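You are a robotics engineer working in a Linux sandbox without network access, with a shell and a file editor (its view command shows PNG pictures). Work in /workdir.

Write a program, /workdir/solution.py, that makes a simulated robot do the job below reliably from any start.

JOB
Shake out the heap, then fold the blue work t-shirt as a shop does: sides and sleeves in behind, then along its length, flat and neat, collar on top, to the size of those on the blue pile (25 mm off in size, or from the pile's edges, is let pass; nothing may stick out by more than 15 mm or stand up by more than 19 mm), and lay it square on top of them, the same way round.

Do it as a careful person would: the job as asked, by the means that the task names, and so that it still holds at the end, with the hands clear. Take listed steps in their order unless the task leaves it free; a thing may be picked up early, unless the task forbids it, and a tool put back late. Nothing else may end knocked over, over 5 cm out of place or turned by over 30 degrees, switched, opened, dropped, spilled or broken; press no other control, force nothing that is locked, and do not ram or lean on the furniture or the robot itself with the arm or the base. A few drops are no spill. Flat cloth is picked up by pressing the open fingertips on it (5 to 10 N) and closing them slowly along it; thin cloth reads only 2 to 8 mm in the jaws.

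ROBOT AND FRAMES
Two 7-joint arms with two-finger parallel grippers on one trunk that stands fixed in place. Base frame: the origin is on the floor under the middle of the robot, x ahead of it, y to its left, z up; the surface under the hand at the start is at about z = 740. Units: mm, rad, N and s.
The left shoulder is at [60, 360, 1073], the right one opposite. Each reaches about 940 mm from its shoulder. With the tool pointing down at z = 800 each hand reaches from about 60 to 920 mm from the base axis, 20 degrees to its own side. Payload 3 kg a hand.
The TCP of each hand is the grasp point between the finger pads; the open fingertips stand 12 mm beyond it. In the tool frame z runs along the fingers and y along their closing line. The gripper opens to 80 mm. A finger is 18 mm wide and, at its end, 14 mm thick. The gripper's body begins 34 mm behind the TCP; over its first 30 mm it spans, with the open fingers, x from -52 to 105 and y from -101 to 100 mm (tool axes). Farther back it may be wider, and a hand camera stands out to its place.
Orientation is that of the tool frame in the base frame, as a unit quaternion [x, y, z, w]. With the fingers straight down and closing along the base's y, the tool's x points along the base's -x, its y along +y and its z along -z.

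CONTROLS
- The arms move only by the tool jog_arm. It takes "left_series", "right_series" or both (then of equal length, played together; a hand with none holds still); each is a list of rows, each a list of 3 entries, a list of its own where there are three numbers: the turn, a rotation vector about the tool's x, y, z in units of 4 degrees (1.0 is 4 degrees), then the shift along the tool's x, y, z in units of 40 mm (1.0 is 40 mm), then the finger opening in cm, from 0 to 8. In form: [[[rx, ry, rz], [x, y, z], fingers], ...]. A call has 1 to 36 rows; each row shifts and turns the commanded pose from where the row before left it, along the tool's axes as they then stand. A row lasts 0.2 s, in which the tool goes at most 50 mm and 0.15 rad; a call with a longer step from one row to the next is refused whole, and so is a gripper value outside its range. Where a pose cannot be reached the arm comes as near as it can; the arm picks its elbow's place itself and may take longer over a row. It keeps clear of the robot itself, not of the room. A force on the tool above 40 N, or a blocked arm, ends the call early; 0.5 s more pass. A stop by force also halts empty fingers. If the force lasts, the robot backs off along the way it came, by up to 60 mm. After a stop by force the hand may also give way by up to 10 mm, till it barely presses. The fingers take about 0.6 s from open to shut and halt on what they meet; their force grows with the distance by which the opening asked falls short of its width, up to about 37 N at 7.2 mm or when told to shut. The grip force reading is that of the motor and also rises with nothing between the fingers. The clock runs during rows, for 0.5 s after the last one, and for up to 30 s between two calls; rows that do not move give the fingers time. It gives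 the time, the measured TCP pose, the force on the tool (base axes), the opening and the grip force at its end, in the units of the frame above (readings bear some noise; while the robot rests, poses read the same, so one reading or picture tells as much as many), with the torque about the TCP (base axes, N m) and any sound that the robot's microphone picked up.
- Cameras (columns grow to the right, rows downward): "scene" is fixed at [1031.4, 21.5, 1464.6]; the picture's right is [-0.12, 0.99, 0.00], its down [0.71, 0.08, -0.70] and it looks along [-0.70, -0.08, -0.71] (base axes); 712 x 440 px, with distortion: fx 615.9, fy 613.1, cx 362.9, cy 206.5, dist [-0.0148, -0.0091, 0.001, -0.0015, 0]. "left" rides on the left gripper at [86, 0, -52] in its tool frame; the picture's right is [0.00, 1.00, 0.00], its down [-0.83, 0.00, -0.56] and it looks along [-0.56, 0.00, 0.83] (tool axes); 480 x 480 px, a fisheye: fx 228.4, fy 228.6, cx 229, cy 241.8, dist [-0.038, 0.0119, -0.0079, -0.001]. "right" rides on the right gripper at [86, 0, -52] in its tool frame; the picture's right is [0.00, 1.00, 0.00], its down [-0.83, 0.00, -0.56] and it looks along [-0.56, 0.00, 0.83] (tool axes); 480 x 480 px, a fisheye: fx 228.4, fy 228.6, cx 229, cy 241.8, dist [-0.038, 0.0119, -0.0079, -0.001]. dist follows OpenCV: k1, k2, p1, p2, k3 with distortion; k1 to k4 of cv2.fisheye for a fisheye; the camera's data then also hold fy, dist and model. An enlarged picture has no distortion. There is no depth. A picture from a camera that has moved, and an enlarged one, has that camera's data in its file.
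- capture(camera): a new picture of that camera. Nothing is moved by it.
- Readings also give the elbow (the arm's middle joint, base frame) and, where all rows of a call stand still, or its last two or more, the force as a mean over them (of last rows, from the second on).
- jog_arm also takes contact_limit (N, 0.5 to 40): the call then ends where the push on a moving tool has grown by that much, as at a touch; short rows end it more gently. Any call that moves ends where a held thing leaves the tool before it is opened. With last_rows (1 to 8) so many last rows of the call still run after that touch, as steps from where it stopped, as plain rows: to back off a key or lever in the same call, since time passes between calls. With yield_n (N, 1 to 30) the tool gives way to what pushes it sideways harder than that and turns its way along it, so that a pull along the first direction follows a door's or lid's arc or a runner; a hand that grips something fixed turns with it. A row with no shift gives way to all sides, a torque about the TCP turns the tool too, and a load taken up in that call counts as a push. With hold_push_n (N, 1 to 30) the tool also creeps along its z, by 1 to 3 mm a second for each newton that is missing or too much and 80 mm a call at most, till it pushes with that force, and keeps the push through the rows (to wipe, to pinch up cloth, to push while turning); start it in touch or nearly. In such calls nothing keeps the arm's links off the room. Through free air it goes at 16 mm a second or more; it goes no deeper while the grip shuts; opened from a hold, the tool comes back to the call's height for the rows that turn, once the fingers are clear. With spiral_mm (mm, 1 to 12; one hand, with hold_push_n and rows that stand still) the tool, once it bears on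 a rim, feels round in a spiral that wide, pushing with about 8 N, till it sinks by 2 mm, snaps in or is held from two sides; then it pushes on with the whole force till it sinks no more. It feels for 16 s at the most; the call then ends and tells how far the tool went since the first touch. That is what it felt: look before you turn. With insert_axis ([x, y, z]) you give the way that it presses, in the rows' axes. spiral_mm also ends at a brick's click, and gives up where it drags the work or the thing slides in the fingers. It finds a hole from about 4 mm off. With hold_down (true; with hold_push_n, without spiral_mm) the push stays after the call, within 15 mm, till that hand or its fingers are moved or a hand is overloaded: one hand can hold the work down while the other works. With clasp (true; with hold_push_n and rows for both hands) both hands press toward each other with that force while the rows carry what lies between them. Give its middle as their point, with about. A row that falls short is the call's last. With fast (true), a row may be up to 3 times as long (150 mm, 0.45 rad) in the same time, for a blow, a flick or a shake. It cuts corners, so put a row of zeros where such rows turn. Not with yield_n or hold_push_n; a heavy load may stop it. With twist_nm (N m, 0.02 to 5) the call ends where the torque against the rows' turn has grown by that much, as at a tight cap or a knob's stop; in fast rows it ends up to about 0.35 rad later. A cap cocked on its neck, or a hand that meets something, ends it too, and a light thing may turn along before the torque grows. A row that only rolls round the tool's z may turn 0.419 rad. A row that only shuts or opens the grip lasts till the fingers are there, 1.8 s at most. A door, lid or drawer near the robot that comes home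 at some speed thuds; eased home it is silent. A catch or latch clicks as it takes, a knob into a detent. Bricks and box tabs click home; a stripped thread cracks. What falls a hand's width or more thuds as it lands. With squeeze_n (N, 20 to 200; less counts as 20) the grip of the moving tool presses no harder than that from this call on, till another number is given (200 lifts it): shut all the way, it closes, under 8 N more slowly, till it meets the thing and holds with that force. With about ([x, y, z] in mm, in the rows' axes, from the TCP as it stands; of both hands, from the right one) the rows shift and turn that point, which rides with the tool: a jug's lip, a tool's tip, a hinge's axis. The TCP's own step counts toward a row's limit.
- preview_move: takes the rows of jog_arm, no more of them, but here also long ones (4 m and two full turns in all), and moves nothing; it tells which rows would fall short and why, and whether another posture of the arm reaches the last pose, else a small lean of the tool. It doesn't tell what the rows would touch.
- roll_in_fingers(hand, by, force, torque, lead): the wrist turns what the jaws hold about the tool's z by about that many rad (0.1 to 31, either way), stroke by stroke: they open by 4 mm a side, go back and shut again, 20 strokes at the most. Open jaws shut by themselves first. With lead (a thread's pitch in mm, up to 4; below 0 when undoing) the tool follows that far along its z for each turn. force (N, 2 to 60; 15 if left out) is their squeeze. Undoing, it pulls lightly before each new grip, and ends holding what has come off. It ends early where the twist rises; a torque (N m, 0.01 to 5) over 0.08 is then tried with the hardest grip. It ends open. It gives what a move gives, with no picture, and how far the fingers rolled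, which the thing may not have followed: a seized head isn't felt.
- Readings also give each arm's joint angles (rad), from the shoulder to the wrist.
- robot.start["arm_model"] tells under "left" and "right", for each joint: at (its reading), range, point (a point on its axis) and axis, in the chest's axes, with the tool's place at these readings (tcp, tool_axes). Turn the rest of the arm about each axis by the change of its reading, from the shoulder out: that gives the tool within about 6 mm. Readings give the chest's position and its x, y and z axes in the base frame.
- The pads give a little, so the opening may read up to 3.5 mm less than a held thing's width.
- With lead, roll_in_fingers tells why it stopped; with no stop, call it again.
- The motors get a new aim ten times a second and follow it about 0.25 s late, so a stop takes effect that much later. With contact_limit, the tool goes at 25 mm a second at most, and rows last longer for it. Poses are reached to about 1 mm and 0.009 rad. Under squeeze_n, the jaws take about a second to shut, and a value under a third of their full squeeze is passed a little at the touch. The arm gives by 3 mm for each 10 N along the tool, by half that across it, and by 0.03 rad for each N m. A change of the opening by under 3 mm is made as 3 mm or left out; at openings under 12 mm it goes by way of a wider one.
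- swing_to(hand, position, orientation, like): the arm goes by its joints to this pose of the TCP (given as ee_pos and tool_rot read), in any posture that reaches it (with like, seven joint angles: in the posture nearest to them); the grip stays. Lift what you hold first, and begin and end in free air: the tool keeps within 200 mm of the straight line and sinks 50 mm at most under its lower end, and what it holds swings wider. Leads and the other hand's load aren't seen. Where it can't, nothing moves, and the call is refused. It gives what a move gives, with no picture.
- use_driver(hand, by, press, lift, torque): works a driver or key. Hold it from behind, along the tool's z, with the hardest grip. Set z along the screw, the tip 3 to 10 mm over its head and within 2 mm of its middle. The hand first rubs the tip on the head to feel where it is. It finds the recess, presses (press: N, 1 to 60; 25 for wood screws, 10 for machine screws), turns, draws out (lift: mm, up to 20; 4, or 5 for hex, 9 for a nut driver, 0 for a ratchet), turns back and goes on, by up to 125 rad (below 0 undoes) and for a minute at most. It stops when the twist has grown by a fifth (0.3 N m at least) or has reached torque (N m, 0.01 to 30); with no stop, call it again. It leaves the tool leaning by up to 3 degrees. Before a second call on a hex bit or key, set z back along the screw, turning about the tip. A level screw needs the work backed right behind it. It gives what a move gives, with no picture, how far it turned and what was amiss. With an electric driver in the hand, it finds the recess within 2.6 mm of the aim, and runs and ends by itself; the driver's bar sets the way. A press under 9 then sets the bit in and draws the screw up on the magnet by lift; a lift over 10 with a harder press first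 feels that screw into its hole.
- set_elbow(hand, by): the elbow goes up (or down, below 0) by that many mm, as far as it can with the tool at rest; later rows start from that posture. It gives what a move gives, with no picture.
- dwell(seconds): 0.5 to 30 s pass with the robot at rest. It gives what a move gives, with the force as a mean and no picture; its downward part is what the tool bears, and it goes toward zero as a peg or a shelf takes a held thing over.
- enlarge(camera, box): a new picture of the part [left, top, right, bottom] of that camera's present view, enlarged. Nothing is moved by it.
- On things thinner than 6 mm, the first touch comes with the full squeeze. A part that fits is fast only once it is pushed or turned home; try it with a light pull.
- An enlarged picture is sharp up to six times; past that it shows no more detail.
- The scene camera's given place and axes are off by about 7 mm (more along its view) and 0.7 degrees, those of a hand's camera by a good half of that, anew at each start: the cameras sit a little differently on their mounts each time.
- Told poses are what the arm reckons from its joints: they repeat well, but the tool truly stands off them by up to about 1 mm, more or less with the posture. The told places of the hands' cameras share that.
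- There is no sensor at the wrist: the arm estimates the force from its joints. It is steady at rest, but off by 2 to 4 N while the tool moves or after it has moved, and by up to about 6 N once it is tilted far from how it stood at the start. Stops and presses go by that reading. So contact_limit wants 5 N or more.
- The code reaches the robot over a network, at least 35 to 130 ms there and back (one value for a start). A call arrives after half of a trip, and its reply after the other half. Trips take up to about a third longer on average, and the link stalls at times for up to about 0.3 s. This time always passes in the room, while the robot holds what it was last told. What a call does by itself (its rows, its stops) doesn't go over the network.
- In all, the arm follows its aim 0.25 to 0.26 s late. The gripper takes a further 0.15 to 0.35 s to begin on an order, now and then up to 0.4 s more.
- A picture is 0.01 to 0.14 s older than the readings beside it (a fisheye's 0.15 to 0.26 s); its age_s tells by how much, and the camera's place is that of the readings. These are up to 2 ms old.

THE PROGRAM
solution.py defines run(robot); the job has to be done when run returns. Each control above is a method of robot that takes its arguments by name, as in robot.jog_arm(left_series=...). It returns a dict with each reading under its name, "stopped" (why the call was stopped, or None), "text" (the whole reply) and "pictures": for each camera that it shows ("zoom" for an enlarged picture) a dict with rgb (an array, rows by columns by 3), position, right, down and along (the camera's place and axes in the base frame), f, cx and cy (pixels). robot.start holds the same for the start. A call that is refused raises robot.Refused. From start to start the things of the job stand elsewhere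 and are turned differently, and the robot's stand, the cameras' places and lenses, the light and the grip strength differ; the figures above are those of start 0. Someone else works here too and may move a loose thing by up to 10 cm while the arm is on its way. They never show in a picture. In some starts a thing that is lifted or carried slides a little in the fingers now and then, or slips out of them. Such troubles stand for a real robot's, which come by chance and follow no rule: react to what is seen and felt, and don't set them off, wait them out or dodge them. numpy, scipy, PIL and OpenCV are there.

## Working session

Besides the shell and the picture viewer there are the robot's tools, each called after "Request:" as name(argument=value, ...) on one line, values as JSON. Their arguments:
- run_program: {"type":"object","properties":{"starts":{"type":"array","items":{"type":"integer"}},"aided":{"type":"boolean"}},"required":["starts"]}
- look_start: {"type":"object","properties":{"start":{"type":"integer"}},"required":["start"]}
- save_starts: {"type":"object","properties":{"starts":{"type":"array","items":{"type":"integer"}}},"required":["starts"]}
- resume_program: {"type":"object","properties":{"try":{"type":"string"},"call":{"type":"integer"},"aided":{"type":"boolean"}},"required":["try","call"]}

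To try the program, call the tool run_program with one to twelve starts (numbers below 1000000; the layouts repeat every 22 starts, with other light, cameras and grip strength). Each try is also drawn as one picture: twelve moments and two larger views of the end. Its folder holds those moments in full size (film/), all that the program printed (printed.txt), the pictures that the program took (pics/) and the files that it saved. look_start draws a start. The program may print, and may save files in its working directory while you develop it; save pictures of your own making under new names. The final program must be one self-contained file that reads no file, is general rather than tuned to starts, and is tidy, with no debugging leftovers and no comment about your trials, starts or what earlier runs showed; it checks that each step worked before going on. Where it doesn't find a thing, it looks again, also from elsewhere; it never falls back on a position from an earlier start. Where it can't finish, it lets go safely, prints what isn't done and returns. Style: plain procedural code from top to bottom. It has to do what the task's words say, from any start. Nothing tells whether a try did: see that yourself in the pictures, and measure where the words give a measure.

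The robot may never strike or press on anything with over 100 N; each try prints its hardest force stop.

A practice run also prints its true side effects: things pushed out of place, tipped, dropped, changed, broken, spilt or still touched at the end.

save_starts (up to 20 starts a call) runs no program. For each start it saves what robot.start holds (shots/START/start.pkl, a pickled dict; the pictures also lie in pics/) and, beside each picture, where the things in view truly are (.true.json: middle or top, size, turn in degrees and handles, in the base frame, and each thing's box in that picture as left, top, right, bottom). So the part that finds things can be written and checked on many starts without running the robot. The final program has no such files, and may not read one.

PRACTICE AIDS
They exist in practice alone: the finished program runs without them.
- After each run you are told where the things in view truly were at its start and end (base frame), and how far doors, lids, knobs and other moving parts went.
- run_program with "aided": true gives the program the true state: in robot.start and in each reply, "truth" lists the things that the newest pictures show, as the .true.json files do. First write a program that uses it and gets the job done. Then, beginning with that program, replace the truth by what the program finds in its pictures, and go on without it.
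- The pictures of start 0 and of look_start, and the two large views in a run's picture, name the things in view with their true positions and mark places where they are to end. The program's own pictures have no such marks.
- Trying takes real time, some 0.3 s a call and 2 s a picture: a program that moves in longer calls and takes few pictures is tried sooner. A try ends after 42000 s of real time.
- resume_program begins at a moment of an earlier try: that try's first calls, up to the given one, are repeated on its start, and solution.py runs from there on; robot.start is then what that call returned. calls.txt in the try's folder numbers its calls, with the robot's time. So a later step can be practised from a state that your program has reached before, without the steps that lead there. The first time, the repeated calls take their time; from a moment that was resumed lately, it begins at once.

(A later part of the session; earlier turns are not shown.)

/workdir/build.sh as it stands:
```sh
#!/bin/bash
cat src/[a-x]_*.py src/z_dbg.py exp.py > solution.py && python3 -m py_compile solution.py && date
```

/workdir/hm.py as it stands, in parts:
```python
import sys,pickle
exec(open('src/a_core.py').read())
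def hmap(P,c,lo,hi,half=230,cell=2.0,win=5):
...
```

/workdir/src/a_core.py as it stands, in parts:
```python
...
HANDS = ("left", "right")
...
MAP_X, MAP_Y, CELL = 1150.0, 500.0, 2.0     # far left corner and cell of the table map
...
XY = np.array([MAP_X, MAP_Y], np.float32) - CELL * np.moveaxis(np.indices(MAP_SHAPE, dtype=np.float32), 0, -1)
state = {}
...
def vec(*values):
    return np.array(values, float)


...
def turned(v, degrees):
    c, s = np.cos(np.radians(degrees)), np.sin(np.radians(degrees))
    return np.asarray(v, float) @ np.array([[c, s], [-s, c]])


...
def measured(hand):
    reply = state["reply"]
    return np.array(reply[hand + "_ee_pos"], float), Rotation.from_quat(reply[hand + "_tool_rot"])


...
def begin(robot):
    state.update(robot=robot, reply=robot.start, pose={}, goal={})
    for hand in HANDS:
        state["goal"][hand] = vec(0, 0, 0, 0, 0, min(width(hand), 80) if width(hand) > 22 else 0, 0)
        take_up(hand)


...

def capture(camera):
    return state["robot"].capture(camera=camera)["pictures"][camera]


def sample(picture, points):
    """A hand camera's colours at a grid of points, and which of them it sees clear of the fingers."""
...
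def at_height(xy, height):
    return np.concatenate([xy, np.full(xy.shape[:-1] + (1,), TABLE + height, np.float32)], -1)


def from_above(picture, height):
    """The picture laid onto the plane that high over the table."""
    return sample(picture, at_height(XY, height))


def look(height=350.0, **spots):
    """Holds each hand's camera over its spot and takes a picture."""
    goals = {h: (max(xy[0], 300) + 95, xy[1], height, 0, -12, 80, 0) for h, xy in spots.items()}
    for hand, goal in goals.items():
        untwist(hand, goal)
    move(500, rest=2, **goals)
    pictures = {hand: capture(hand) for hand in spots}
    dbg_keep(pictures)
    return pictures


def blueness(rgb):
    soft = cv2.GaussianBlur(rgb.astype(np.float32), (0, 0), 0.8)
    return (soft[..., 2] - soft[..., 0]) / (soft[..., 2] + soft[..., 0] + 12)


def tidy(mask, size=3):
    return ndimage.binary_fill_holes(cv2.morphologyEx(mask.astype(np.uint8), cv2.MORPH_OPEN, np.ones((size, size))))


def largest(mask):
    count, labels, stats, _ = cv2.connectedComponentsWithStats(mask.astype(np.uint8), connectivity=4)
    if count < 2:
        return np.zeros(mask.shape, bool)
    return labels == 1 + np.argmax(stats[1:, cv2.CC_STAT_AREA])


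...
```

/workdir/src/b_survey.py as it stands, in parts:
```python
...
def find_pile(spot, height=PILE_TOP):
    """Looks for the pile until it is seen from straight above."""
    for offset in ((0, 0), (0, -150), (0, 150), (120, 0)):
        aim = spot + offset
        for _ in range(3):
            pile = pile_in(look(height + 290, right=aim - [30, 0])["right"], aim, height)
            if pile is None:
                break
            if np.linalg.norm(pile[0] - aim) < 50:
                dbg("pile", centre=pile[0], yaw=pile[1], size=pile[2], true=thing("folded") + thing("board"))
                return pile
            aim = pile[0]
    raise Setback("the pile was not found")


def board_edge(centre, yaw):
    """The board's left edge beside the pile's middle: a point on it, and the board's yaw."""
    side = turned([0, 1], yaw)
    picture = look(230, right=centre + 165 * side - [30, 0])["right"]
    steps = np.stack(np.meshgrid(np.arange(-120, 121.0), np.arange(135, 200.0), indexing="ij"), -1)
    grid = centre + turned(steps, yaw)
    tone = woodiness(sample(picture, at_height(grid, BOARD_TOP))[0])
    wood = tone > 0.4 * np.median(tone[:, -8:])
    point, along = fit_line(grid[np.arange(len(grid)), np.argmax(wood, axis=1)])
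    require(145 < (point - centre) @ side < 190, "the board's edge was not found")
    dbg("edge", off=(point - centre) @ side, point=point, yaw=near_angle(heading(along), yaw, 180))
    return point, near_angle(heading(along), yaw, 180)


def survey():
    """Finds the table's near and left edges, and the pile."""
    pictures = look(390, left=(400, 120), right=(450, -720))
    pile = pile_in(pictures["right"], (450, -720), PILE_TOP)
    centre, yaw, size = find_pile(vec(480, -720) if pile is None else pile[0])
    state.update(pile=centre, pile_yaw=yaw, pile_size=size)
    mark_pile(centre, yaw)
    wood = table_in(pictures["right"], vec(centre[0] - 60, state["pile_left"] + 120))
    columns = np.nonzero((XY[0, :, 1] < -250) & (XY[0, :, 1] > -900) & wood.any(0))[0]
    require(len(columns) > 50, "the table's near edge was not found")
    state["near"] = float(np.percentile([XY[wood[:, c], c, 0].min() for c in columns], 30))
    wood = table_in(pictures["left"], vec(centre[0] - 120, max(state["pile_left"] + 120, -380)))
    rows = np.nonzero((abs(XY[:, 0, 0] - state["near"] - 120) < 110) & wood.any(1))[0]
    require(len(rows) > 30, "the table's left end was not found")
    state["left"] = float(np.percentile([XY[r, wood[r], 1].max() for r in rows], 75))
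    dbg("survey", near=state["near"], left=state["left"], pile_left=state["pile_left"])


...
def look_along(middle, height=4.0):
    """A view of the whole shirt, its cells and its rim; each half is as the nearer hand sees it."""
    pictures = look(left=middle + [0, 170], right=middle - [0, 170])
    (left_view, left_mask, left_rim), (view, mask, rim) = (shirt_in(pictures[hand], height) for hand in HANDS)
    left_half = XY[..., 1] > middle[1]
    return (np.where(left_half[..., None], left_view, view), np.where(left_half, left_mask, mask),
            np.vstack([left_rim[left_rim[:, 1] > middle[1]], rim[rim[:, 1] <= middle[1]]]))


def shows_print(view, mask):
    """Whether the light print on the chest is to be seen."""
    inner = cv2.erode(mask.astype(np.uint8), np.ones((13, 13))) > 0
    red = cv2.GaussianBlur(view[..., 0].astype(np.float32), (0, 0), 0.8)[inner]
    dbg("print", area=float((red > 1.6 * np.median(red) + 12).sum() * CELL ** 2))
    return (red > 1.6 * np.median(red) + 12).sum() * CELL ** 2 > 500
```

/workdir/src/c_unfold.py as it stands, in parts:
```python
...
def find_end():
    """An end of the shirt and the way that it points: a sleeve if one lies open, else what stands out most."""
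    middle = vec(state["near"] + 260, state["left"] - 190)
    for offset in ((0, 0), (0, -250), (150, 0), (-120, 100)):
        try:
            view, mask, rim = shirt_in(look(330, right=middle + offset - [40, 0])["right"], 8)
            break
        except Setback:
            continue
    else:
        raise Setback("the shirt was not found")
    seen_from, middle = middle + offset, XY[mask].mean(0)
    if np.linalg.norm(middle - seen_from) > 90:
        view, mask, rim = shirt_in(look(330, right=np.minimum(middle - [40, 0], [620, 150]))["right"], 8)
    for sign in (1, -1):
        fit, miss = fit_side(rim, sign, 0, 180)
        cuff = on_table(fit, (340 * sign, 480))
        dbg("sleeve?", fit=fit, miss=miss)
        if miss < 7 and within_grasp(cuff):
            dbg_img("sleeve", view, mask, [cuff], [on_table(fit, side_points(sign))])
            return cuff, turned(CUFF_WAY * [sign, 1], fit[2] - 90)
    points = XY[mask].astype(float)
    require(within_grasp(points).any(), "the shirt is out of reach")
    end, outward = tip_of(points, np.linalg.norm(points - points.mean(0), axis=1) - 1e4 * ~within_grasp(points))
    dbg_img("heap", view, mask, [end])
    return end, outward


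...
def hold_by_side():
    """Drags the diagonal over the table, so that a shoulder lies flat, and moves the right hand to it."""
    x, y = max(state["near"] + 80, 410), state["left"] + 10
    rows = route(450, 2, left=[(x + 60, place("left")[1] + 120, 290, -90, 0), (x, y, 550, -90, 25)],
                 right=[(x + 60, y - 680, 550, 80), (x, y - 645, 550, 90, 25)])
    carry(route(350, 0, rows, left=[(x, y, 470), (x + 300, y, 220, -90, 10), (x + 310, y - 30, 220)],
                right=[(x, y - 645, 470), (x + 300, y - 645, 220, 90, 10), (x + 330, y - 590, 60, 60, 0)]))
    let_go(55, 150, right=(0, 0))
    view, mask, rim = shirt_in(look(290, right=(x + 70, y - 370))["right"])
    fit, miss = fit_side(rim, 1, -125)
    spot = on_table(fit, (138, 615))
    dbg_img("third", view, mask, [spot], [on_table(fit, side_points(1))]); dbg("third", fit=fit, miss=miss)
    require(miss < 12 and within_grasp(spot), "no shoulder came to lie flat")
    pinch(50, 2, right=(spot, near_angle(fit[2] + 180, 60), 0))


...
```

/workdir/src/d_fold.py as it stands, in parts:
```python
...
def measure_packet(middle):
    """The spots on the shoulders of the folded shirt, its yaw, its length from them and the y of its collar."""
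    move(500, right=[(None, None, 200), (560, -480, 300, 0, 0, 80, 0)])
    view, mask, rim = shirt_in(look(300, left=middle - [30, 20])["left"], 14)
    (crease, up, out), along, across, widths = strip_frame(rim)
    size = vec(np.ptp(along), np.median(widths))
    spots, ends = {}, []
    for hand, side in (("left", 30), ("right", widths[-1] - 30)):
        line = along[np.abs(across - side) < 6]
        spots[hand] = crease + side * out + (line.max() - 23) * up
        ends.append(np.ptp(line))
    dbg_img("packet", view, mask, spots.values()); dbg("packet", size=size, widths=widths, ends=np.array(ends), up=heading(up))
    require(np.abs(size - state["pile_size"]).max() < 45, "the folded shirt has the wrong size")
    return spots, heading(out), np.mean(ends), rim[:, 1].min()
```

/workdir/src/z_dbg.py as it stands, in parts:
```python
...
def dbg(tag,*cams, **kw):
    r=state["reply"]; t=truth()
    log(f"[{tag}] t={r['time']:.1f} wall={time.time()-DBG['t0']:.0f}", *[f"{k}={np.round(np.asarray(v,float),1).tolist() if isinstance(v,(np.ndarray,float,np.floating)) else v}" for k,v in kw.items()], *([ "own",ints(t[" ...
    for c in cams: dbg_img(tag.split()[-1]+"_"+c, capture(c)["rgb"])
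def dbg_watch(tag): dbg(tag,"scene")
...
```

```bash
import os,pickle; exec(open('/workdir/solution.py').read()); os.makedirs('/tmp/x',exist_ok=True); os.chdir('/tmp/x')
dbg=lambda *a,**k:print('     ',k) if a[0]=='print' else None
for s in (0,1,2,3,4,5,6,8,10,11):
    P,st,T=pickle.load(open(f'/workdir/runs/017_start{s}/k01.pkl','rb'))
    F=sorted([t for t in T if 'folded' in t['name']],key=lambda t:-t['centre'][2])[0]
    r=pile_in(P['right'],(450,-720),47); print(s,r and (np.round(r[0]-F['centre'][:2],1),round(r[1]-F['yaw']-90,1),np.round(r[2])))
for s in (2,3,5):
  for k in (4,5,6):
    P,st,T=pickle.load(open(f'/workdir/runs/011_start{s}/k0{k}.pkl','rb')); state.update(st)
    if 'left' in P: v,m,r=shirt_in(P['left']); print(s,k,list(P),end=''); shows_print(v,m)
E
```

```text
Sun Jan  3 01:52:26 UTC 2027
0 (array([-13. ,  -3.2]), -2.2, array([349., 271.]))
1 (array([-0.4,  6.6]), -2.5, array([348., 268.]))
2 (array([-3.9,  4.9]), -2.0, array([354., 275.]))
3 (array([-8.7, -7.7]), -2.5, array([356., 275.]))
4 (array([-3., 11.]), -1.0, array([340., 270.]))
5 (array([-4., -3.]), -2.0, array([348., 268.]))
6 (array([1., 5.]), -2.0, array([348., 274.]))
8 (array([-11.8,  -0.6]), -1.2, array([353., 274.]))
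10 (array([-14.6,   9.8]), 1.2, array([339., 265.]))
11 (array([-4.7, -1.7]), -3.0, array([351., 274.]))
2 4 ['left', 'right']      {'area': 4336.0}
2 5 ['left', 'right']      {'area': 0.0}
2 6 ['left', 'right']      {'area': 140.0}
3 4 ['left', 'right']      {'area': 4312.0}
3 5 ['left', 'right']      {'area': 4.0}
3 6 ['left', 'right']      {'area': 280.0}
5 4 ['left', 'right']      {'area': 4144.0}
5 5 ['left', 'right']      {'area': 0.0}
5 6 ['left', 'right']      {'area': 4.0}
```

```bash
cd /workdir && python3 - <<'E'
import re
s=open('src/a_core.py').read()
s=s.replace('''def capture(camera):
    return state["robot"].capture(camera=camera)["pictures"][camera]
''','''def capture(hand):
    """A picture of the hand's camera, with its place put right."""
    picture = dict(state["robot"].capture(camera=hand)["pictures"][hand])
    picture["position"] = np.array(picture["position"]) + measured(hand)[1].apply(state["camera_offset"][hand])
    return picture
''')
s=s.replace('''state.update(robot=robot, reply=robot.start, pose={}, goal={})''','''state.update(robot=robot, reply=robot.start, pose={}, goal={}, camera_offset={h: np.zeros(3) for h in HANDS})''')
s=s.replace('''def look(height=350.0, **spots):
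    """Holds each hand's camera over its spot and takes a picture."""
    goals = {h: (max(xy[0], 300) + 95, xy[1], height, 0, -12, 80, 0) for h, xy in spots.items()}
''','''def look(height=350.0, outward=0.0, **spots):
    """Holds each hand's camera over its spot, turned to its own side by so many degrees, and takes a picture."""
    yaws = {"left": -outward, "right": outward}
    goals = {h: (*(np.maximum(xy, [320, -2000]) + turned([73, 0], yaws[h])), height, yaws[h], -12, 80, 0)
             for h, xy in spots.items()}
''')
open('src/a_core.py','w').write(s)
s=open('src/b_survey.py').read()
s=s.replace('''def survey():
    """Finds the table's near and left edges, and the pile."""
    pictures = look(390, left=(400, 120), right=(450, -720))
''','''def calibrate(**spots):
    """Finds how far each camera sits off its told place, from how the view shifts when the hand turns."""
    looks = [(look(300, outward, **spots), {h: measured(h)[1].as_matrix()[:2, :2] for h in spots}) for outward in (90, 0)]
    for hand, spot in spots.items():
        grid = at_height(spot + np.moveaxis(np.mgrid[-170:170, -170:170], 0, -1).astype(float), 35)
        first, second = (blueness(sample(pictures[hand], grid)[0]) for pictures, _ in looks)
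        match = cv2.matchTemplate(second, first[30:-30, 30:-30], cv2.TM_CCOEFF_NORMED)
        shift = np.array(np.unravel_index(np.argmax(match), match.shape)) - 30
        offset = np.linalg.solve(looks[0][1][hand] - looks[1][1][hand], shift)
        dbg("calibrate", hand=hand, match=float(match.max()) * 100, offset=offset)
        if match.max() > 0.9 and np.linalg.norm(offset) < 18:
            state["camera_offset"][hand][:2] += offset


def survey():
    """Finds the table's near and left edges, and the pile."""
    pictures = look(390, left=(420, 120), right=(470, -720))
''')
s=s.replace('''    centre, yaw, size = find_pile(vec(480, -720) if pile is None else pile[0])
''','''    centre = find_pile(vec(480, -720))[0] if pile is None else pile[0]
    view, seen = from_above(pictures["left"], 30)
    heap = largest(tidy((blueness(view) > 0.2) & seen & (XY[..., 1] > centre[1] + 250)))
    calibrate(right=centre, **({"left": XY[heap].mean(0).astype(float)} if heap.any() else {}))
    centre, yaw, size = find_pile(centre)
''')
s=s.replace('right=aim - [30, 0])','right=aim)').replace('165 * side - [30, 0])','165 * side)')
s=s.replace('''    dbg("print", area=float((red > 1.6 * np.median(red) + 12).sum() * CELL ** 2))
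    return (red > 1.6 * np.median(red) + 12).sum() * CELL ** 2 > 500''','''    area = (red > 1.6 * np.median(red) + 12).sum() * CELL ** 2
    dbg("print", area=float(area))
    return area > 1500''')
s=s.replace('look(left=middle + [0, 170], right=middle - [0, 170])','look(left=middle + [20, 170], right=middle + [20, -170])')
open('src/b_survey.py','w').write(s)
s=open('src/c_unfold.py').read()
s=s.replace('middle + offset - [40, 0]','middle + offset - [20, 0]').replace('middle - [40, 0], [620, 150]','middle - [10, 0], [640, 150]').replace('right=(x + 70, y - 370)','right=(x + 90, y - 370)')
open('src/c_unfold.py','w').write(s)
s=open('src/d_fold.py').read()
s=s.replace('left=middle - [30, 20]','left=middle - [0, 20]')
open('src/d_fold.py','w').write(s)
s=open('src/z_dbg.py').read()
s=s.replace('capture(c)["rgb"]','state["robot"].capture(camera=c)["pictures"][c]["rgb"]')
open('src/z_dbg.py','w').write(s)
E
./build.sh
```

```text
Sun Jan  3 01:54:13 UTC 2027
```

Request:
run_program(starts=[0,4,5,8,10,7], aided=true)

```text
start 0: the program crashed; ended at 37 s after 33 calls; force stops 0; side effects: none; picture: runs/018_start0/film.png
truly, at the start (base frame, mm): blue work t-shirt middle [649.0, -9.0, 784.0], its own corners (two of the hem, then the upper outer ends) [[631.0, 84.0, 744.0], [669.0, -18.0, 742.0], [513.0, 58.0, 752.0], [702.0, 65.0, 741.0]], the middle of its top edge [628.0, -123.0, 744.0], 12% lying open
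truly, at the end (base frame, mm): blue work t-shirt middle [649.0, -9.0, 784.0], its own corners (two of the hem, then the upper outer ends) [[631.0, 84.0, 744.0], [669.0, -18.0, 742.0], [513.0, 58.0, 752.0], [702.0, 65.0, 741.0]], the middle of its top edge [628.0, -123.0, 744.0], 12% lying open; folded blue t-shirt middle [592.0, -715.0, 777.0], turned -83.0 degrees; folded blue t-shirt middle [606.0, -702.0, 757.0], turned -86.0 degrees; shirt board middle [598.0, -711.0, 744.0], turned -84.0 degrees
Traceback (most recent call last):
  File "solution.py", line 1000, in run
    return_board(PILE_TOP)
    ~~~~~~~~~~~~^^^^^^^^^^
  File "solution.py", line 881, in return_board
    require(np.linalg.norm(edge - home) < 40 and abs(board_yaw - home_yaw) < 15, "the board is not back in its place")
    ~~~~~~~^^^^^^^^^^^^^^^^^^^^^^^^^^^^^^^^^^^^^^^^^^^^^^^^^^^^^^^^^^^^^^^^^^^^^^^^^^^^^^^^^^^^^^^^^^^^^^^^^^^^^^^^^^^
  File "solution.py", line 29, in require
    raise Setback(problem)
<run_path>.Setback: the board is not back in its place

start 4: the program crashed; ended at 19 s after 19 calls; force stops 1, the hardest at 42 N; side effects: tee board was pushed out of place; picture: runs/018_start4/film.png
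truly, at the start (base frame, mm): blue work t-shirt middle [607.0, -131.0, 784.0], its own corners (two of the hem, then the upper outer ends) [[598.0, -37.0, 744.0], [627.0, -142.0, 742.0], [478.0, -53.0, 752.0], [667.0, -62.0, 741.0]], the middle of its top edge [577.0, -243.0, 744.0], 12% lying open
truly, at the end (base frame, mm): blue work t-shirt middle [607.0, -131.0, 784.0], its own corners (two of the hem, then the upper outer ends) [[598.0, -37.0, 744.0], [627.0, -142.0, 742.0], [478.0, -53.0, 752.0], [667.0, -62.0, 741.0]], the middle of its top edge [577.0, -243.0, 744.0], 12% lying open; folded blue t-shirt middle [548.0, -672.0, 757.0], turned -86.0 degrees; shirt board middle [539.0, -679.0, 744.0], turned -85.0 degrees; folded blue t-shirt middle [533.0, -684.0, 777.0], turned -84.0 degrees
Traceback (most recent call last):
  File "solution.py", line 999, in run
    draw_board(pile_station(y))
    ~~~~~~~~~~^^^^^^^^^^^^^^^^^
  File "solution.py", line 848, in draw_board
    play(route(150, 1, right=tuple(spot + goal - centre)), hold_push_n=18)
    ~~~~^^^^^^^^^^^^^^^^^^^^^^^^^^^^^^^^^^^^^^^^^^^^^^^^^^^^^^^^^^^^^^^^^^
  File "solution.py", line 141, in play
    require(not problem, problem)
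    ~~~~~~~^^^^^^^^^^^^^^^^^^^^^^
  File "solution.py", line 29, in require
    raise Setback(problem)
<run_path>.Setback: stopped in row 10 (right hand): the force on the tool passed its limit at 42 N (the readings are from after the stop); the commanded pose is now the measured one

start 5: the program ran to its end; ended at 42 s after 34 calls; force stops 0; side effects: none; picture: runs/018_start5/film.png
truly, at the start (base frame, mm): blue work t-shirt middle [496.0, 8.0, 784.0], its own corners (two of the hem, then the upper outer ends) [[475.0, 101.0, 744.0], [517.0, 0.0, 742.0], [358.0, 71.0, 752.0], [547.0, 84.0, 741.0]], the middle of its top edge [479.0, -106.0, 744.0], 12% lying open
truly, at the end (base frame, mm): blue work t-shirt middle [496.0, 8.0, 784.0], its own corners (two of the hem, then the upper outer ends) [[475.0, 101.0, 744.0], [517.0, 0.0, 742.0], [358.0, 71.0, 752.0], [547.0, 84.0, 741.0]], the middle of its top edge [479.0, -106.0, 744.0], 12% lying open; folded blue t-shirt middle [481.0, -664.0, 777.0], turned -88.0 degrees; folded blue t-shirt middle [498.0, -658.0, 757.0], turned -91.0 degrees; shirt board middle [487.0, -660.0, 744.0], turned -89.0 degrees

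start 8: the program crashed; ended at 38 s after 33 calls; force stops 0; side effects: none; picture: runs/018_start8/film.png
truly, at the start (base frame, mm): blue work t-shirt middle [673.0, 89.0, 784.0], its own corners (two of the hem, then the upper outer ends) [[627.0, 173.0, 744.0], [695.0, 87.0, 742.0], [523.0, 111.0, 752.0], [701.0, 176.0, 741.0]], the middle of its top edge [689.0, -25.0, 744.0], 12% lying open
truly, at the end (base frame, mm): blue work t-shirt middle [673.0, 89.0, 784.0], its own corners (two of the hem, then the upper outer ends) [[627.0, 173.0, 744.0], [695.0, 87.0, 742.0], [523.0, 111.0, 752.0], [701.0, 176.0, 741.0]], the middle of its top edge [689.0, -25.0, 744.0], 12% lying open; folded blue t-shirt middle [590.0, -608.0, 777.0], turned -96.0 degrees; folded blue t-shirt middle [606.0, -611.0, 757.0], turned -99.0 degrees; shirt board middle [597.0, -606.0, 744.0], turned -97.0 degrees
Traceback (most recent call last):
  File "solution.py", line 1000, in run
    return_board(PILE_TOP)
    ~~~~~~~~~~~~^^^^^^^^^^
  File "solution.py", line 881, in return_board
    require(np.linalg.norm(edge - home) < 40 and abs(board_yaw - home_yaw) < 15, "the board is not back in its place")
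    ~~~~~~~^^^^^^^^^^^^^^^^^^^^^^^^^^^^^^^^^^^^^^^^^^^^^^^^^^^^^^^^^^^^^^^^^^^^^^^^^^^^^^^^^^^^^^^^^^^^^^^^^^^^^^^^^^^
  File "solution.py", line 29, in require
    raise Setback(problem)
<run_path>.Setback: the board is not back in its place

start 10: the program crashed; ended at 40 s after 34 calls; force stops 0; side effects: tee board was pushed out of place; picture: runs/018_start10/film.png
truly, at the start (base frame, mm): blue work t-shirt middle [624.0, 22.0, 784.0], its own corners (two of the hem, then the upper outer ends) [[612.0, 117.0, 744.0], [644.0, 12.0, 742.0], [493.0, 98.0, 752.0], [682.0, 93.0, 741.0]], the middle of its top edge [597.0, -90.0, 744.0], 12% lying open
truly, at the end (base frame, mm): blue work t-shirt middle [624.0, 22.0, 784.0], its own corners (two of the hem, then the upper outer ends) [[612.0, 117.0, 744.0], [644.0, 12.0, 742.0], [493.0, 98.0, 752.0], [682.0, 93.0, 741.0]], the middle of its top edge [597.0, -90.0, 744.0], 12% lying open; folded blue t-shirt middle [521.0, -751.0, 777.0], turned -87.0 degrees; folded blue t-shirt middle [537.0, -744.0, 757.0], turned -90.0 degrees; shirt board middle [527.0, -747.0, 744.0], turned -89.0 degrees
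Traceback (most recent call last):
  File "solution.py", line 1000, in run
    return_board(PILE_TOP)
    ~~~~~~~~~~~~^^^^^^^^^^
  File "solution.py", line 881, in return_board
    require(np.linalg.norm(edge - home) < 40 and abs(board_yaw - home_yaw) < 15, "the board is not back in its place")
    ~~~~~~~^^^^^^^^^^^^^^^^^^^^^^^^^^^^^^^^^^^^^^^^^^^^^^^^^^^^^^^^^^^^^^^^^^^^^^^^^^^^^^^^^^^^^^^^^^^^^^^^^^^^^^^^^^^
  File "solution.py", line 29, in require
    raise Setback(problem)
<run_path>.Setback: the board is not back in its place

start 7: the program ran to its end; ended at 50 s after 42 calls; force stops 0; side effects: none; picture: runs/018_start7/film.png
truly, at the start (base frame, mm): blue work t-shirt middle [611.0, 59.0, 784.0], its own corners (two of the hem, then the upper outer ends) [[607.0, 154.0, 744.0], [630.0, 47.0, 742.0], [486.0, 144.0, 752.0], [674.0, 124.0, 741.0]], the middle of its top edge [574.0, -51.0, 744.0], 12% lying open
truly, at the end (base frame, mm): blue work t-shirt middle [611.0, 59.0, 784.0], its own corners (two of the hem, then the upper outer ends) [[607.0, 154.0, 744.0], [630.0, 47.0, 742.0], [486.0, 144.0, 752.0], [674.0, 124.0, 741.0]], the middle of its top edge [574.0, -51.0, 744.0], 12% lying open; folded blue t-shirt middle [537.0, -690.0, 777.0], turned -89.0 degrees; folded blue t-shirt middle [554.0, -685.0, 757.0], turned -91.0 degrees; shirt board middle [543.0, -686.0, 744.0], turned -90.0 degrees
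```

```bash
cd /workdir; for s in 4 10; do echo "== $s"; sed 's/ own .*//' runs/018_start$s/log.txt | cut -c1-230 | grep -v "| l "; done; for s in 0 5 7 8; do echo "== $s"; grep -v "^   jog" runs/018_start$s/log.txt | sed 's/ own .*//' | cut -c1-200; done
```

```text
== 4
[calibrate] t=6.9 wall=9 hand=right match=99.8 offset=[4.6, -1.5]
[calibrate] t=6.9 wall=9 hand=left match=93.5 offset=[1.0, 0.0]
   jog t=8.2 rows=3 | r [618, -853, 1090] err=[0, 0, 1] 0.4deg F=[2, 0, -1] w=80.0 q=[-0.5, 0.7, -0.4, 1.0, 0.1, 1.5, -0.8] 
[pile] t=8.2 wall=11 centre=[546.0, -863.0] yaw=0.0 size=[338.0, 264.0] true=[([550, -863, 777], 1.0), ([567, -857, 757], -1.0), ([556, -859, 744], 0.0)]
[survey] t=8.2 wall=11 near=344.0 left=80.0 pile_left=-709.0
station -379.0 [ 475. -379.] goal [ 475. -480.]
   jog t=11.4 rows=3 | r [619, -863, 1088] err=[0, 0, -1] 0.1deg F=[1, 1, -1] w=80.0 q=[-0.5, 0.7, -0.4, 1.0, 0.1, 1.4, -0.8] 
[pile] t=11.4 wall=14 centre=[547.0, -864.0] yaw=0.0 size=[340.0, 266.0] true=[([550, -863, 777], 1.0), ([567, -857, 757], -1.0), ([556, -859, 744], 0.0)]
   jog t=13.1 rows=5 | r [620, -699, 981] err=[0, 0, -1] 0.4deg F=[1, 0, -2] w=80.0 q=[-0.3, 0.5, -0.3, 1.6, 0.1, 1.3, -0.6] 
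[edge] t=13.1 wall=16 off=165.0 point=[548.5, -699.0] yaw=0.0
   jog t=15.6 rows=9 | r [548, -703, 762] err=[0, 0, 0] 0.2deg F=[1, 0, 0] w=80.0 q=[-0.2, 0.7, -0.4, 2.0, 0.5, 0.6, 0.6] 
   jog t=16.7 rows=0 | r [549, -703, 760] err=[0, 0, -2] 0.2deg F=[-3, 3, 18] w=80.0 q=[-0.2, 0.7, -0.4, 2.0, 0.5, 0.5, 0.6] 
   jog t=19.1 rows=15 | r [507, -488, 753] err=[30, -169, -8] 0.6deg F=[0, 0, 1] w=80.0 q=[0.2, 0.5, -0.3, 2.4, 0.6, 0.3, 0.8] !! stopped in row 10 (right hand): the force on the tool passed its limit at 42 N (the readings are fro
== 10
[calibrate] t=6.7 wall=8 hand=right match=99.8 offset=[-5.6, -5.5]
[calibrate] t=6.7 wall=9 hand=left match=99.8 offset=[-4.6, 2.5]
   jog t=7.9 rows=3 | r [631, -744, 1089] err=[0, 0, 0] 0.4deg F=[-1, -1, -1] w=79.9 q=[-0.4, 0.6, -0.3, 1.1, 0.0, 1.6, -0.6] 
[pile] t=7.9 wall=10 centre=[567.9, -751.9] yaw=-0.8 size=[343.6, 262.6] true=[([572, -752, 777], 2.0), ([588, -745, 757], 0.0), ([578, -748, 744], 1.0)]
[survey] t=7.9 wall=10 near=334.0 left=126.0 pile_left=-596.4
station -375.92859631488056 [ 475.         -375.92859631] goal [ 499.95333206 -480.        ]
   jog t=11.0 rows=3 | r [642, -752, 1089] err=[1, 0, 0] 0.4deg F=[2, 0, 0] w=79.9 q=[-0.4, 0.7, -0.3, 1.0, 0.1, 1.6, -0.6] 
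[pile] t=11.0 wall=13 centre=[570.0, -753.0] yaw=0.0 size=[342.0, 264.0] true=[([572, -752, 777], 2.0), ([588, -745, 757], 0.0), ([578, -748, 744], 1.0)]
   jog t=12.6 rows=4 | r [642, -588, 981] err=[-1, 0, -1] 0.1deg F=[0, 1, -1] w=79.9 q=[-0.2, 0.4, -0.2, 1.7, 0.0, 1.2, -0.4] 
[edge] t=12.6 wall=15 off=165.5 point=[570.0, -587.5] yaw=0.8
   jog t=15.0 rows=9 | r [569, -592, 764] err=[-1, 0, 2] 0.2deg F=[0, 0, -1] w=79.9 q=[-0.1, 0.6, -0.3, 2.1, 0.4, 0.4, 0.8] 
   jog t=16.2 rows=0 | r [570, -592, 760] err=[0, 0, -2] 0.2deg F=[-6, 3, 19] w=79.6 q=[-0.1, 0.6, -0.3, 2.1, 0.4, 0.4, 0.8] 
   jog t=18.9 rows=11 | r [503, -321, 760] err=[3, -2, 0] 0.0deg F=[2, -4, 16] w=79.9 q=[0.4, 0.4, -0.2, 2.5, 0.5, 0.2, 1.3] 
   jog t=20.1 rows=3 | r [500, -319, 894] err=[-2, 1, -8] 0.2deg F=[0, -1, 0] w=79.9 q=[0.6, 0.0, -0.6, 2.6, 0.0, 0.5, 1.6] 
   jog t=22.3 rows=8 | r [573, -480, 1090] err=[0, 0, 1] 0.1deg F=[0, 2, 0] w=79.9 q=[0.5, 0.1, -0.7, 1.9, -0.0, 1.4, -0.2] 
[pile] t=22.3 wall=31 centre=[504.0, -483.0] yaw=0.0 size=[346.0, 264.0] true=[([509, -482, 777], 3.0), ([524, -475, 757], 0.0), ([515, -478, 744], 2.0)]
   jog t=23.5 rows=3 | r [576, -483, 1088] err=[-1, 0, -1] 0.2deg F=[0, 2, -1] w=79.9 q=[0.5, 0.1, -0.7, 1.9, 0.0, 1.4, -0.2] 
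[pile] t=23.5 wall=32 centre=[505.0, -483.0] yaw=0.0 size=[348.0, 264.0] true=[([509, -482, 777], 3.0), ([524, -475, 757], 0.0), ([515, -478, 744], 2.0)]
   jog t=25.0 rows=4 | r [577, -318, 983] err=[-1, 0, 1] 0.3deg F=[1, 0, -1] w=79.9 q=[0.6, 0.2, -0.6, 2.1, 0.1, 1.1, 0.0] 
[edge] t=25.0 wall=34 off=165.4 point=[505.0, -317.6] yaw=1.2
   jog t=28.4 rows=8 | r [466, -286, 822] err=[0, -1, 0] 0.3deg F=[-1, 1, -1] w=79.9 q=[1.7, 0.9, -1.2, 2.6, 1.0, 0.7, 1.2] 
   jog t=32.1 rows=16 | r [536, -575, 754] err=[1, 1, -1] 0.7deg F=[0, 5, 0] w=79.9 q=[0.8, 1.1, -1.0, 2.2, 1.3, 0.5, 0.5] 
   jog t=33.7 rows=5 | r [531, -552, 941] err=[1, 0, -1] 0.2deg F=[0, 0, -1] w=79.9 q=[1.2, 0.9, -1.5, 2.4, 0.9, 0.8, 0.6] 
   jog t=37.3 rows=0 | r [643, -753, 1089] err=[0, 0, 0] 0.0deg F=[-1, 0, -1] w=79.9 q=[-0.5, 0.7, -0.2, 1.0, -0.0, 1.6, -0.6] 
   jog t=38.4 rows=3 | r [643, -752, 1089] err=[0, 1, 0] 0.1deg F=[0, 0, -1] w=79.9 q=[-0.5, 0.7, -0.2, 1.0, -0.0, 1.6, -0.6] 
[pile] t=38.4 wall=49 centre=[521.1, -752.2] yaw=0.5 size=[346.8, 264.7] true=[([521, -751, 777], 3.0), ([537, -744, 757], 0.0), ([527, -747, 744], 1.0)]
   jog t=40.2 rows=5 | r [592, -587, 982] err=[0, 0, 0] 0.2deg F=[0, 1, 0] w=79.9 q=[-0.3, 0.3, -0.1, 1.9, -0.0, 1.2, -0.4] 
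[edge] t=40.2 wall=51 off=164.7 point=[519.6, -587.5] yaw=1.2
== 0
[calibrate] t=6.6 wall=9 hand=right match=99.8 offset=[-5.1, 1.0]
[calibrate] t=6.6 wall=9 hand=left match=99.4 offset=[-1.0, 6.0]
[pile] t=8.1 wall=10 centre=[616.8, -717.5] yaw=5.0 size=[350.7, 270.8] true=[([619, -714, 777], 7.0), ([634, -700, 757], 5.0), ([625, -709, 744], 6.0)]
[survey] t=8.1 wall=10 near=384.0 left=174.0 pile_left=-544.8
station -353.4648888648335 [ 525.75624366 -353.46488886] goal [ 557.39002144 -480.        ]
[pile] t=11.9 wall=14 centre=[616.8, -715.0] yaw=5.0 size=[350.6, 270.9] true=[([619, -714, 777], 7.0), ([634, -700, 757], 5.0), ([625, -709, 744], 6.0)]
[edge] t=13.4 wall=15 off=165.2 point=[612.7, -549.5] yaw=5.6
[pile] t=22.9 wall=31 centre=[559.7, -488.0] yaw=5.5 size=[352.2, 271.7] true=[([563, -486, 777], 8.0), ([577, -473, 757], 5.0), ([569, -482, 744], 6.0)]
[pile] t=24.1 wall=32 centre=[559.3, -487.8] yaw=5.2 size=[353.0, 271.4] true=[([563, -486, 777], 8.0), ([577, -473, 757], 5.0), ([569, -482, 744], 6.0)]
[edge] t=25.6 wall=34 off=165.4 point=[544.2, -323.0] yaw=5.6
[pile] t=35.0 wall=46 centre=[589.6, -715.6] yaw=5.2 size=[352.2, 272.4] true=[([592, -715, 777], 7.0), ([606, -702, 757], 4.0), ([598, -711, 744], 6.0)]
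[edge] t=36.7 wall=48 off=163.7 point=[551.2, -554.7] yaw=4.9
== 5
[calibrate] t=7.4 wall=9 hand=right match=99.2 offset=[-1.0, 1.0]
[calibrate] t=7.4 wall=10 hand=left match=99.7 offset=[-7.6, -3.5]
[pile] t=9.0 wall=11 centre=[462.0, -665.0] yaw=0.0 size=[346.0, 268.0] true=[([465, -664, 777], 2.0), ([482, -658, 757], -1.0), ([472, -660, 744], 0.0)]
[survey] t=9.0 wall=11 near=242.0 left=236.0 pile_left=-509.0
station -364.0 [ 462. -364.] goal [ 462. -480.]
[pile] t=12.0 wall=14 centre=[462.0, -665.0] yaw=0.0 size=[346.0, 268.0] true=[([465, -664, 777], 2.0), ([482, -658, 757], -1.0), ([472, -660, 744], 0.0)]
[edge] t=13.7 wall=16 off=165.0 point=[463.5, -500.0] yaw=0.0
[pile] t=23.2 wall=32 centre=[471.1, -484.7] yaw=2.2 size=[347.1, 268.6] true=[([474, -484, 777], 4.0), ([489, -475, 757], 2.0), ([480, -480, 744], 3.0)]
[pile] t=24.7 wall=33 centre=[469.2, -484.2] yaw=6.5 size=[347.2, 267.5] true=[([474, -484, 777], 4.0), ([489, -475, 757], 2.0), ([480, -480, 744], 3.0)]
[edge] t=26.3 wall=35 off=166.0 point=[450.5, -319.3] yaw=2.6
[pile] t=40.1 wall=49 centre=[478.0, -665.0] yaw=0.0 size=[346.0, 268.0] true=[([481, -664, 777], 2.0), ([498, -658, 757], -1.0), ([487, -660, 744], 1.0)]
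[edge] t=41.8 wall=51 off=164.9 point=[495.1, -500.1] yaw=0.1
[end] t=41.8 wall=51 true=[([481, -664, 777], 2.0), ([498, -658, 757], -1.0), ([487, -660, 744], 1.0)]
== 7
[calibrate] t=6.9 wall=9 hand=right match=99.1 offset=[-5.1, 2.0]
[calibrate] t=6.9 wall=9 hand=left match=99.8 offset=[-4.1, 6.0]
[pile] t=8.2 wall=10 centre=[559.0, -691.0] yaw=0.0 size=[340.0, 264.0] true=[([565, -692, 777], -2.0), ([581, -690, 757], -4.0), ([571, -688, 744], -3.0)]
[survey] t=8.2 wall=11 near=336.0 left=272.0 pile_left=-537.0
station -350.0 [ 475. -350.] goal [ 506.25 -480.  ]
[pile] t=11.2 wall=13 centre=[560.0, -691.0] yaw=0.0 size=[342.0, 264.0] true=[([565, -692, 777], -2.0), ([581, -690, 757], -4.0), ([571, -688, 744], -3.0)]
[edge] t=12.7 wall=15 off=163.5 point=[560.0, -527.5] yaw=-3.2
[pile] t=22.4 wall=29 centre=[529.0, -511.5] yaw=0.8 size=[342.5, 264.2] true=[([535, -512, 777], 3.0), ([551, -504, 757], 1.0), ([541, -507, 744], 2.0)]
[edge] t=23.9 wall=31 off=163.9 point=[526.8, -347.6] yaw=1.5
[pile] t=32.0 wall=43 centre=[518.2, -487.2] yaw=6.8 size=[341.6, 263.3] true=[([524, -487, 777], 5.0), ([539, -477, 757], 2.0), ([530, -483, 744], 4.0)]
[pile] t=33.2 wall=45 centre=[519.3, -488.2] yaw=2.8 size=[342.1, 264.2] true=[([524, -487, 777], 5.0), ([539, -477, 757], 2.0), ([530, -483, 744], 4.0)]
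[edge] t=34.7 wall=46 off=164.6 point=[494.8, -324.6] yaw=3.1
[pile] t=48.5 wall=61 centre=[534.0, -690.0] yaw=0.0 size=[342.0, 266.0] true=[([537, -690, 777], 1.0), ([554, -685, 757], -1.0), ([543, -686, 744], 0.0)]
[edge] t=50.1 wall=63 off=163.3 point=[534.7, -526.7] yaw=-0.4
[end] t=50.1 wall=63 true=[([537, -690, 777], 1.0), ([554, -685, 757], -1.0), ([543, -686, 744], 0.0)]
== 8
[calibrate] t=8.8 wall=10 hand=right match=99.9 offset=[-6.6, 0.5]
[calibrate] t=8.8 wall=10 hand=left match=99.7 offset=[-2.0, 1.0]
[pile] t=10.2 wall=12 centre=[622.5, -615.8] yaw=-8.0 size=[353.4, 273.6] true=[([624, -615, 777], -6.0), ([640, -617, 757], -9.0), ([631, -612, 744], -8.0)]
[survey] t=10.2 wall=12 near=380.0 left=274.0 pile_left=-432.5
station -277.3739189960038 [ 537.83445983 -277.373919  ] goal [ 588.49098008 -480.        ]
[pile] t=13.4 wall=15 centre=[622.6, -616.2] yaw=-8.0 size=[353.0, 273.2] true=[([624, -615, 777], -6.0), ([640, -617, 757], -9.0), ([631, -612, 744], -8.0)]
[edge] t=15.0 wall=17 off=165.5 point=[669.4, -455.7] yaw=-7.7
[pile] t=24.3 wall=30 centre=[601.0, -490.5] yaw=-6.5 size=[352.3, 273.2] true=[([602, -490, 777], -5.0), ([619, -493, 757], -8.0), ([609, -487, 744], -6.0)]
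[pile] t=25.6 wall=32 centre=[600.8, -491.2] yaw=-7.0 size=[353.6, 272.3] true=[([602, -490, 777], -5.0), ([619, -493, 757], -8.0), ([609, -487, 744], -6.0)]
[edge] t=27.1 wall=34 off=166.2 point=[632.8, -327.7] yaw=-6.4
[pile] t=36.5 wall=44 centre=[589.3, -609.5] yaw=-7.8 size=[354.6, 272.9] true=[([590, -608, 777], -6.0), ([606, -611, 757], -9.0), ([597, -606, 744], -7.0)]
[edge] t=38.2 wall=46 off=164.7 point=[582.5, -442.3] yaw=-7.2
```

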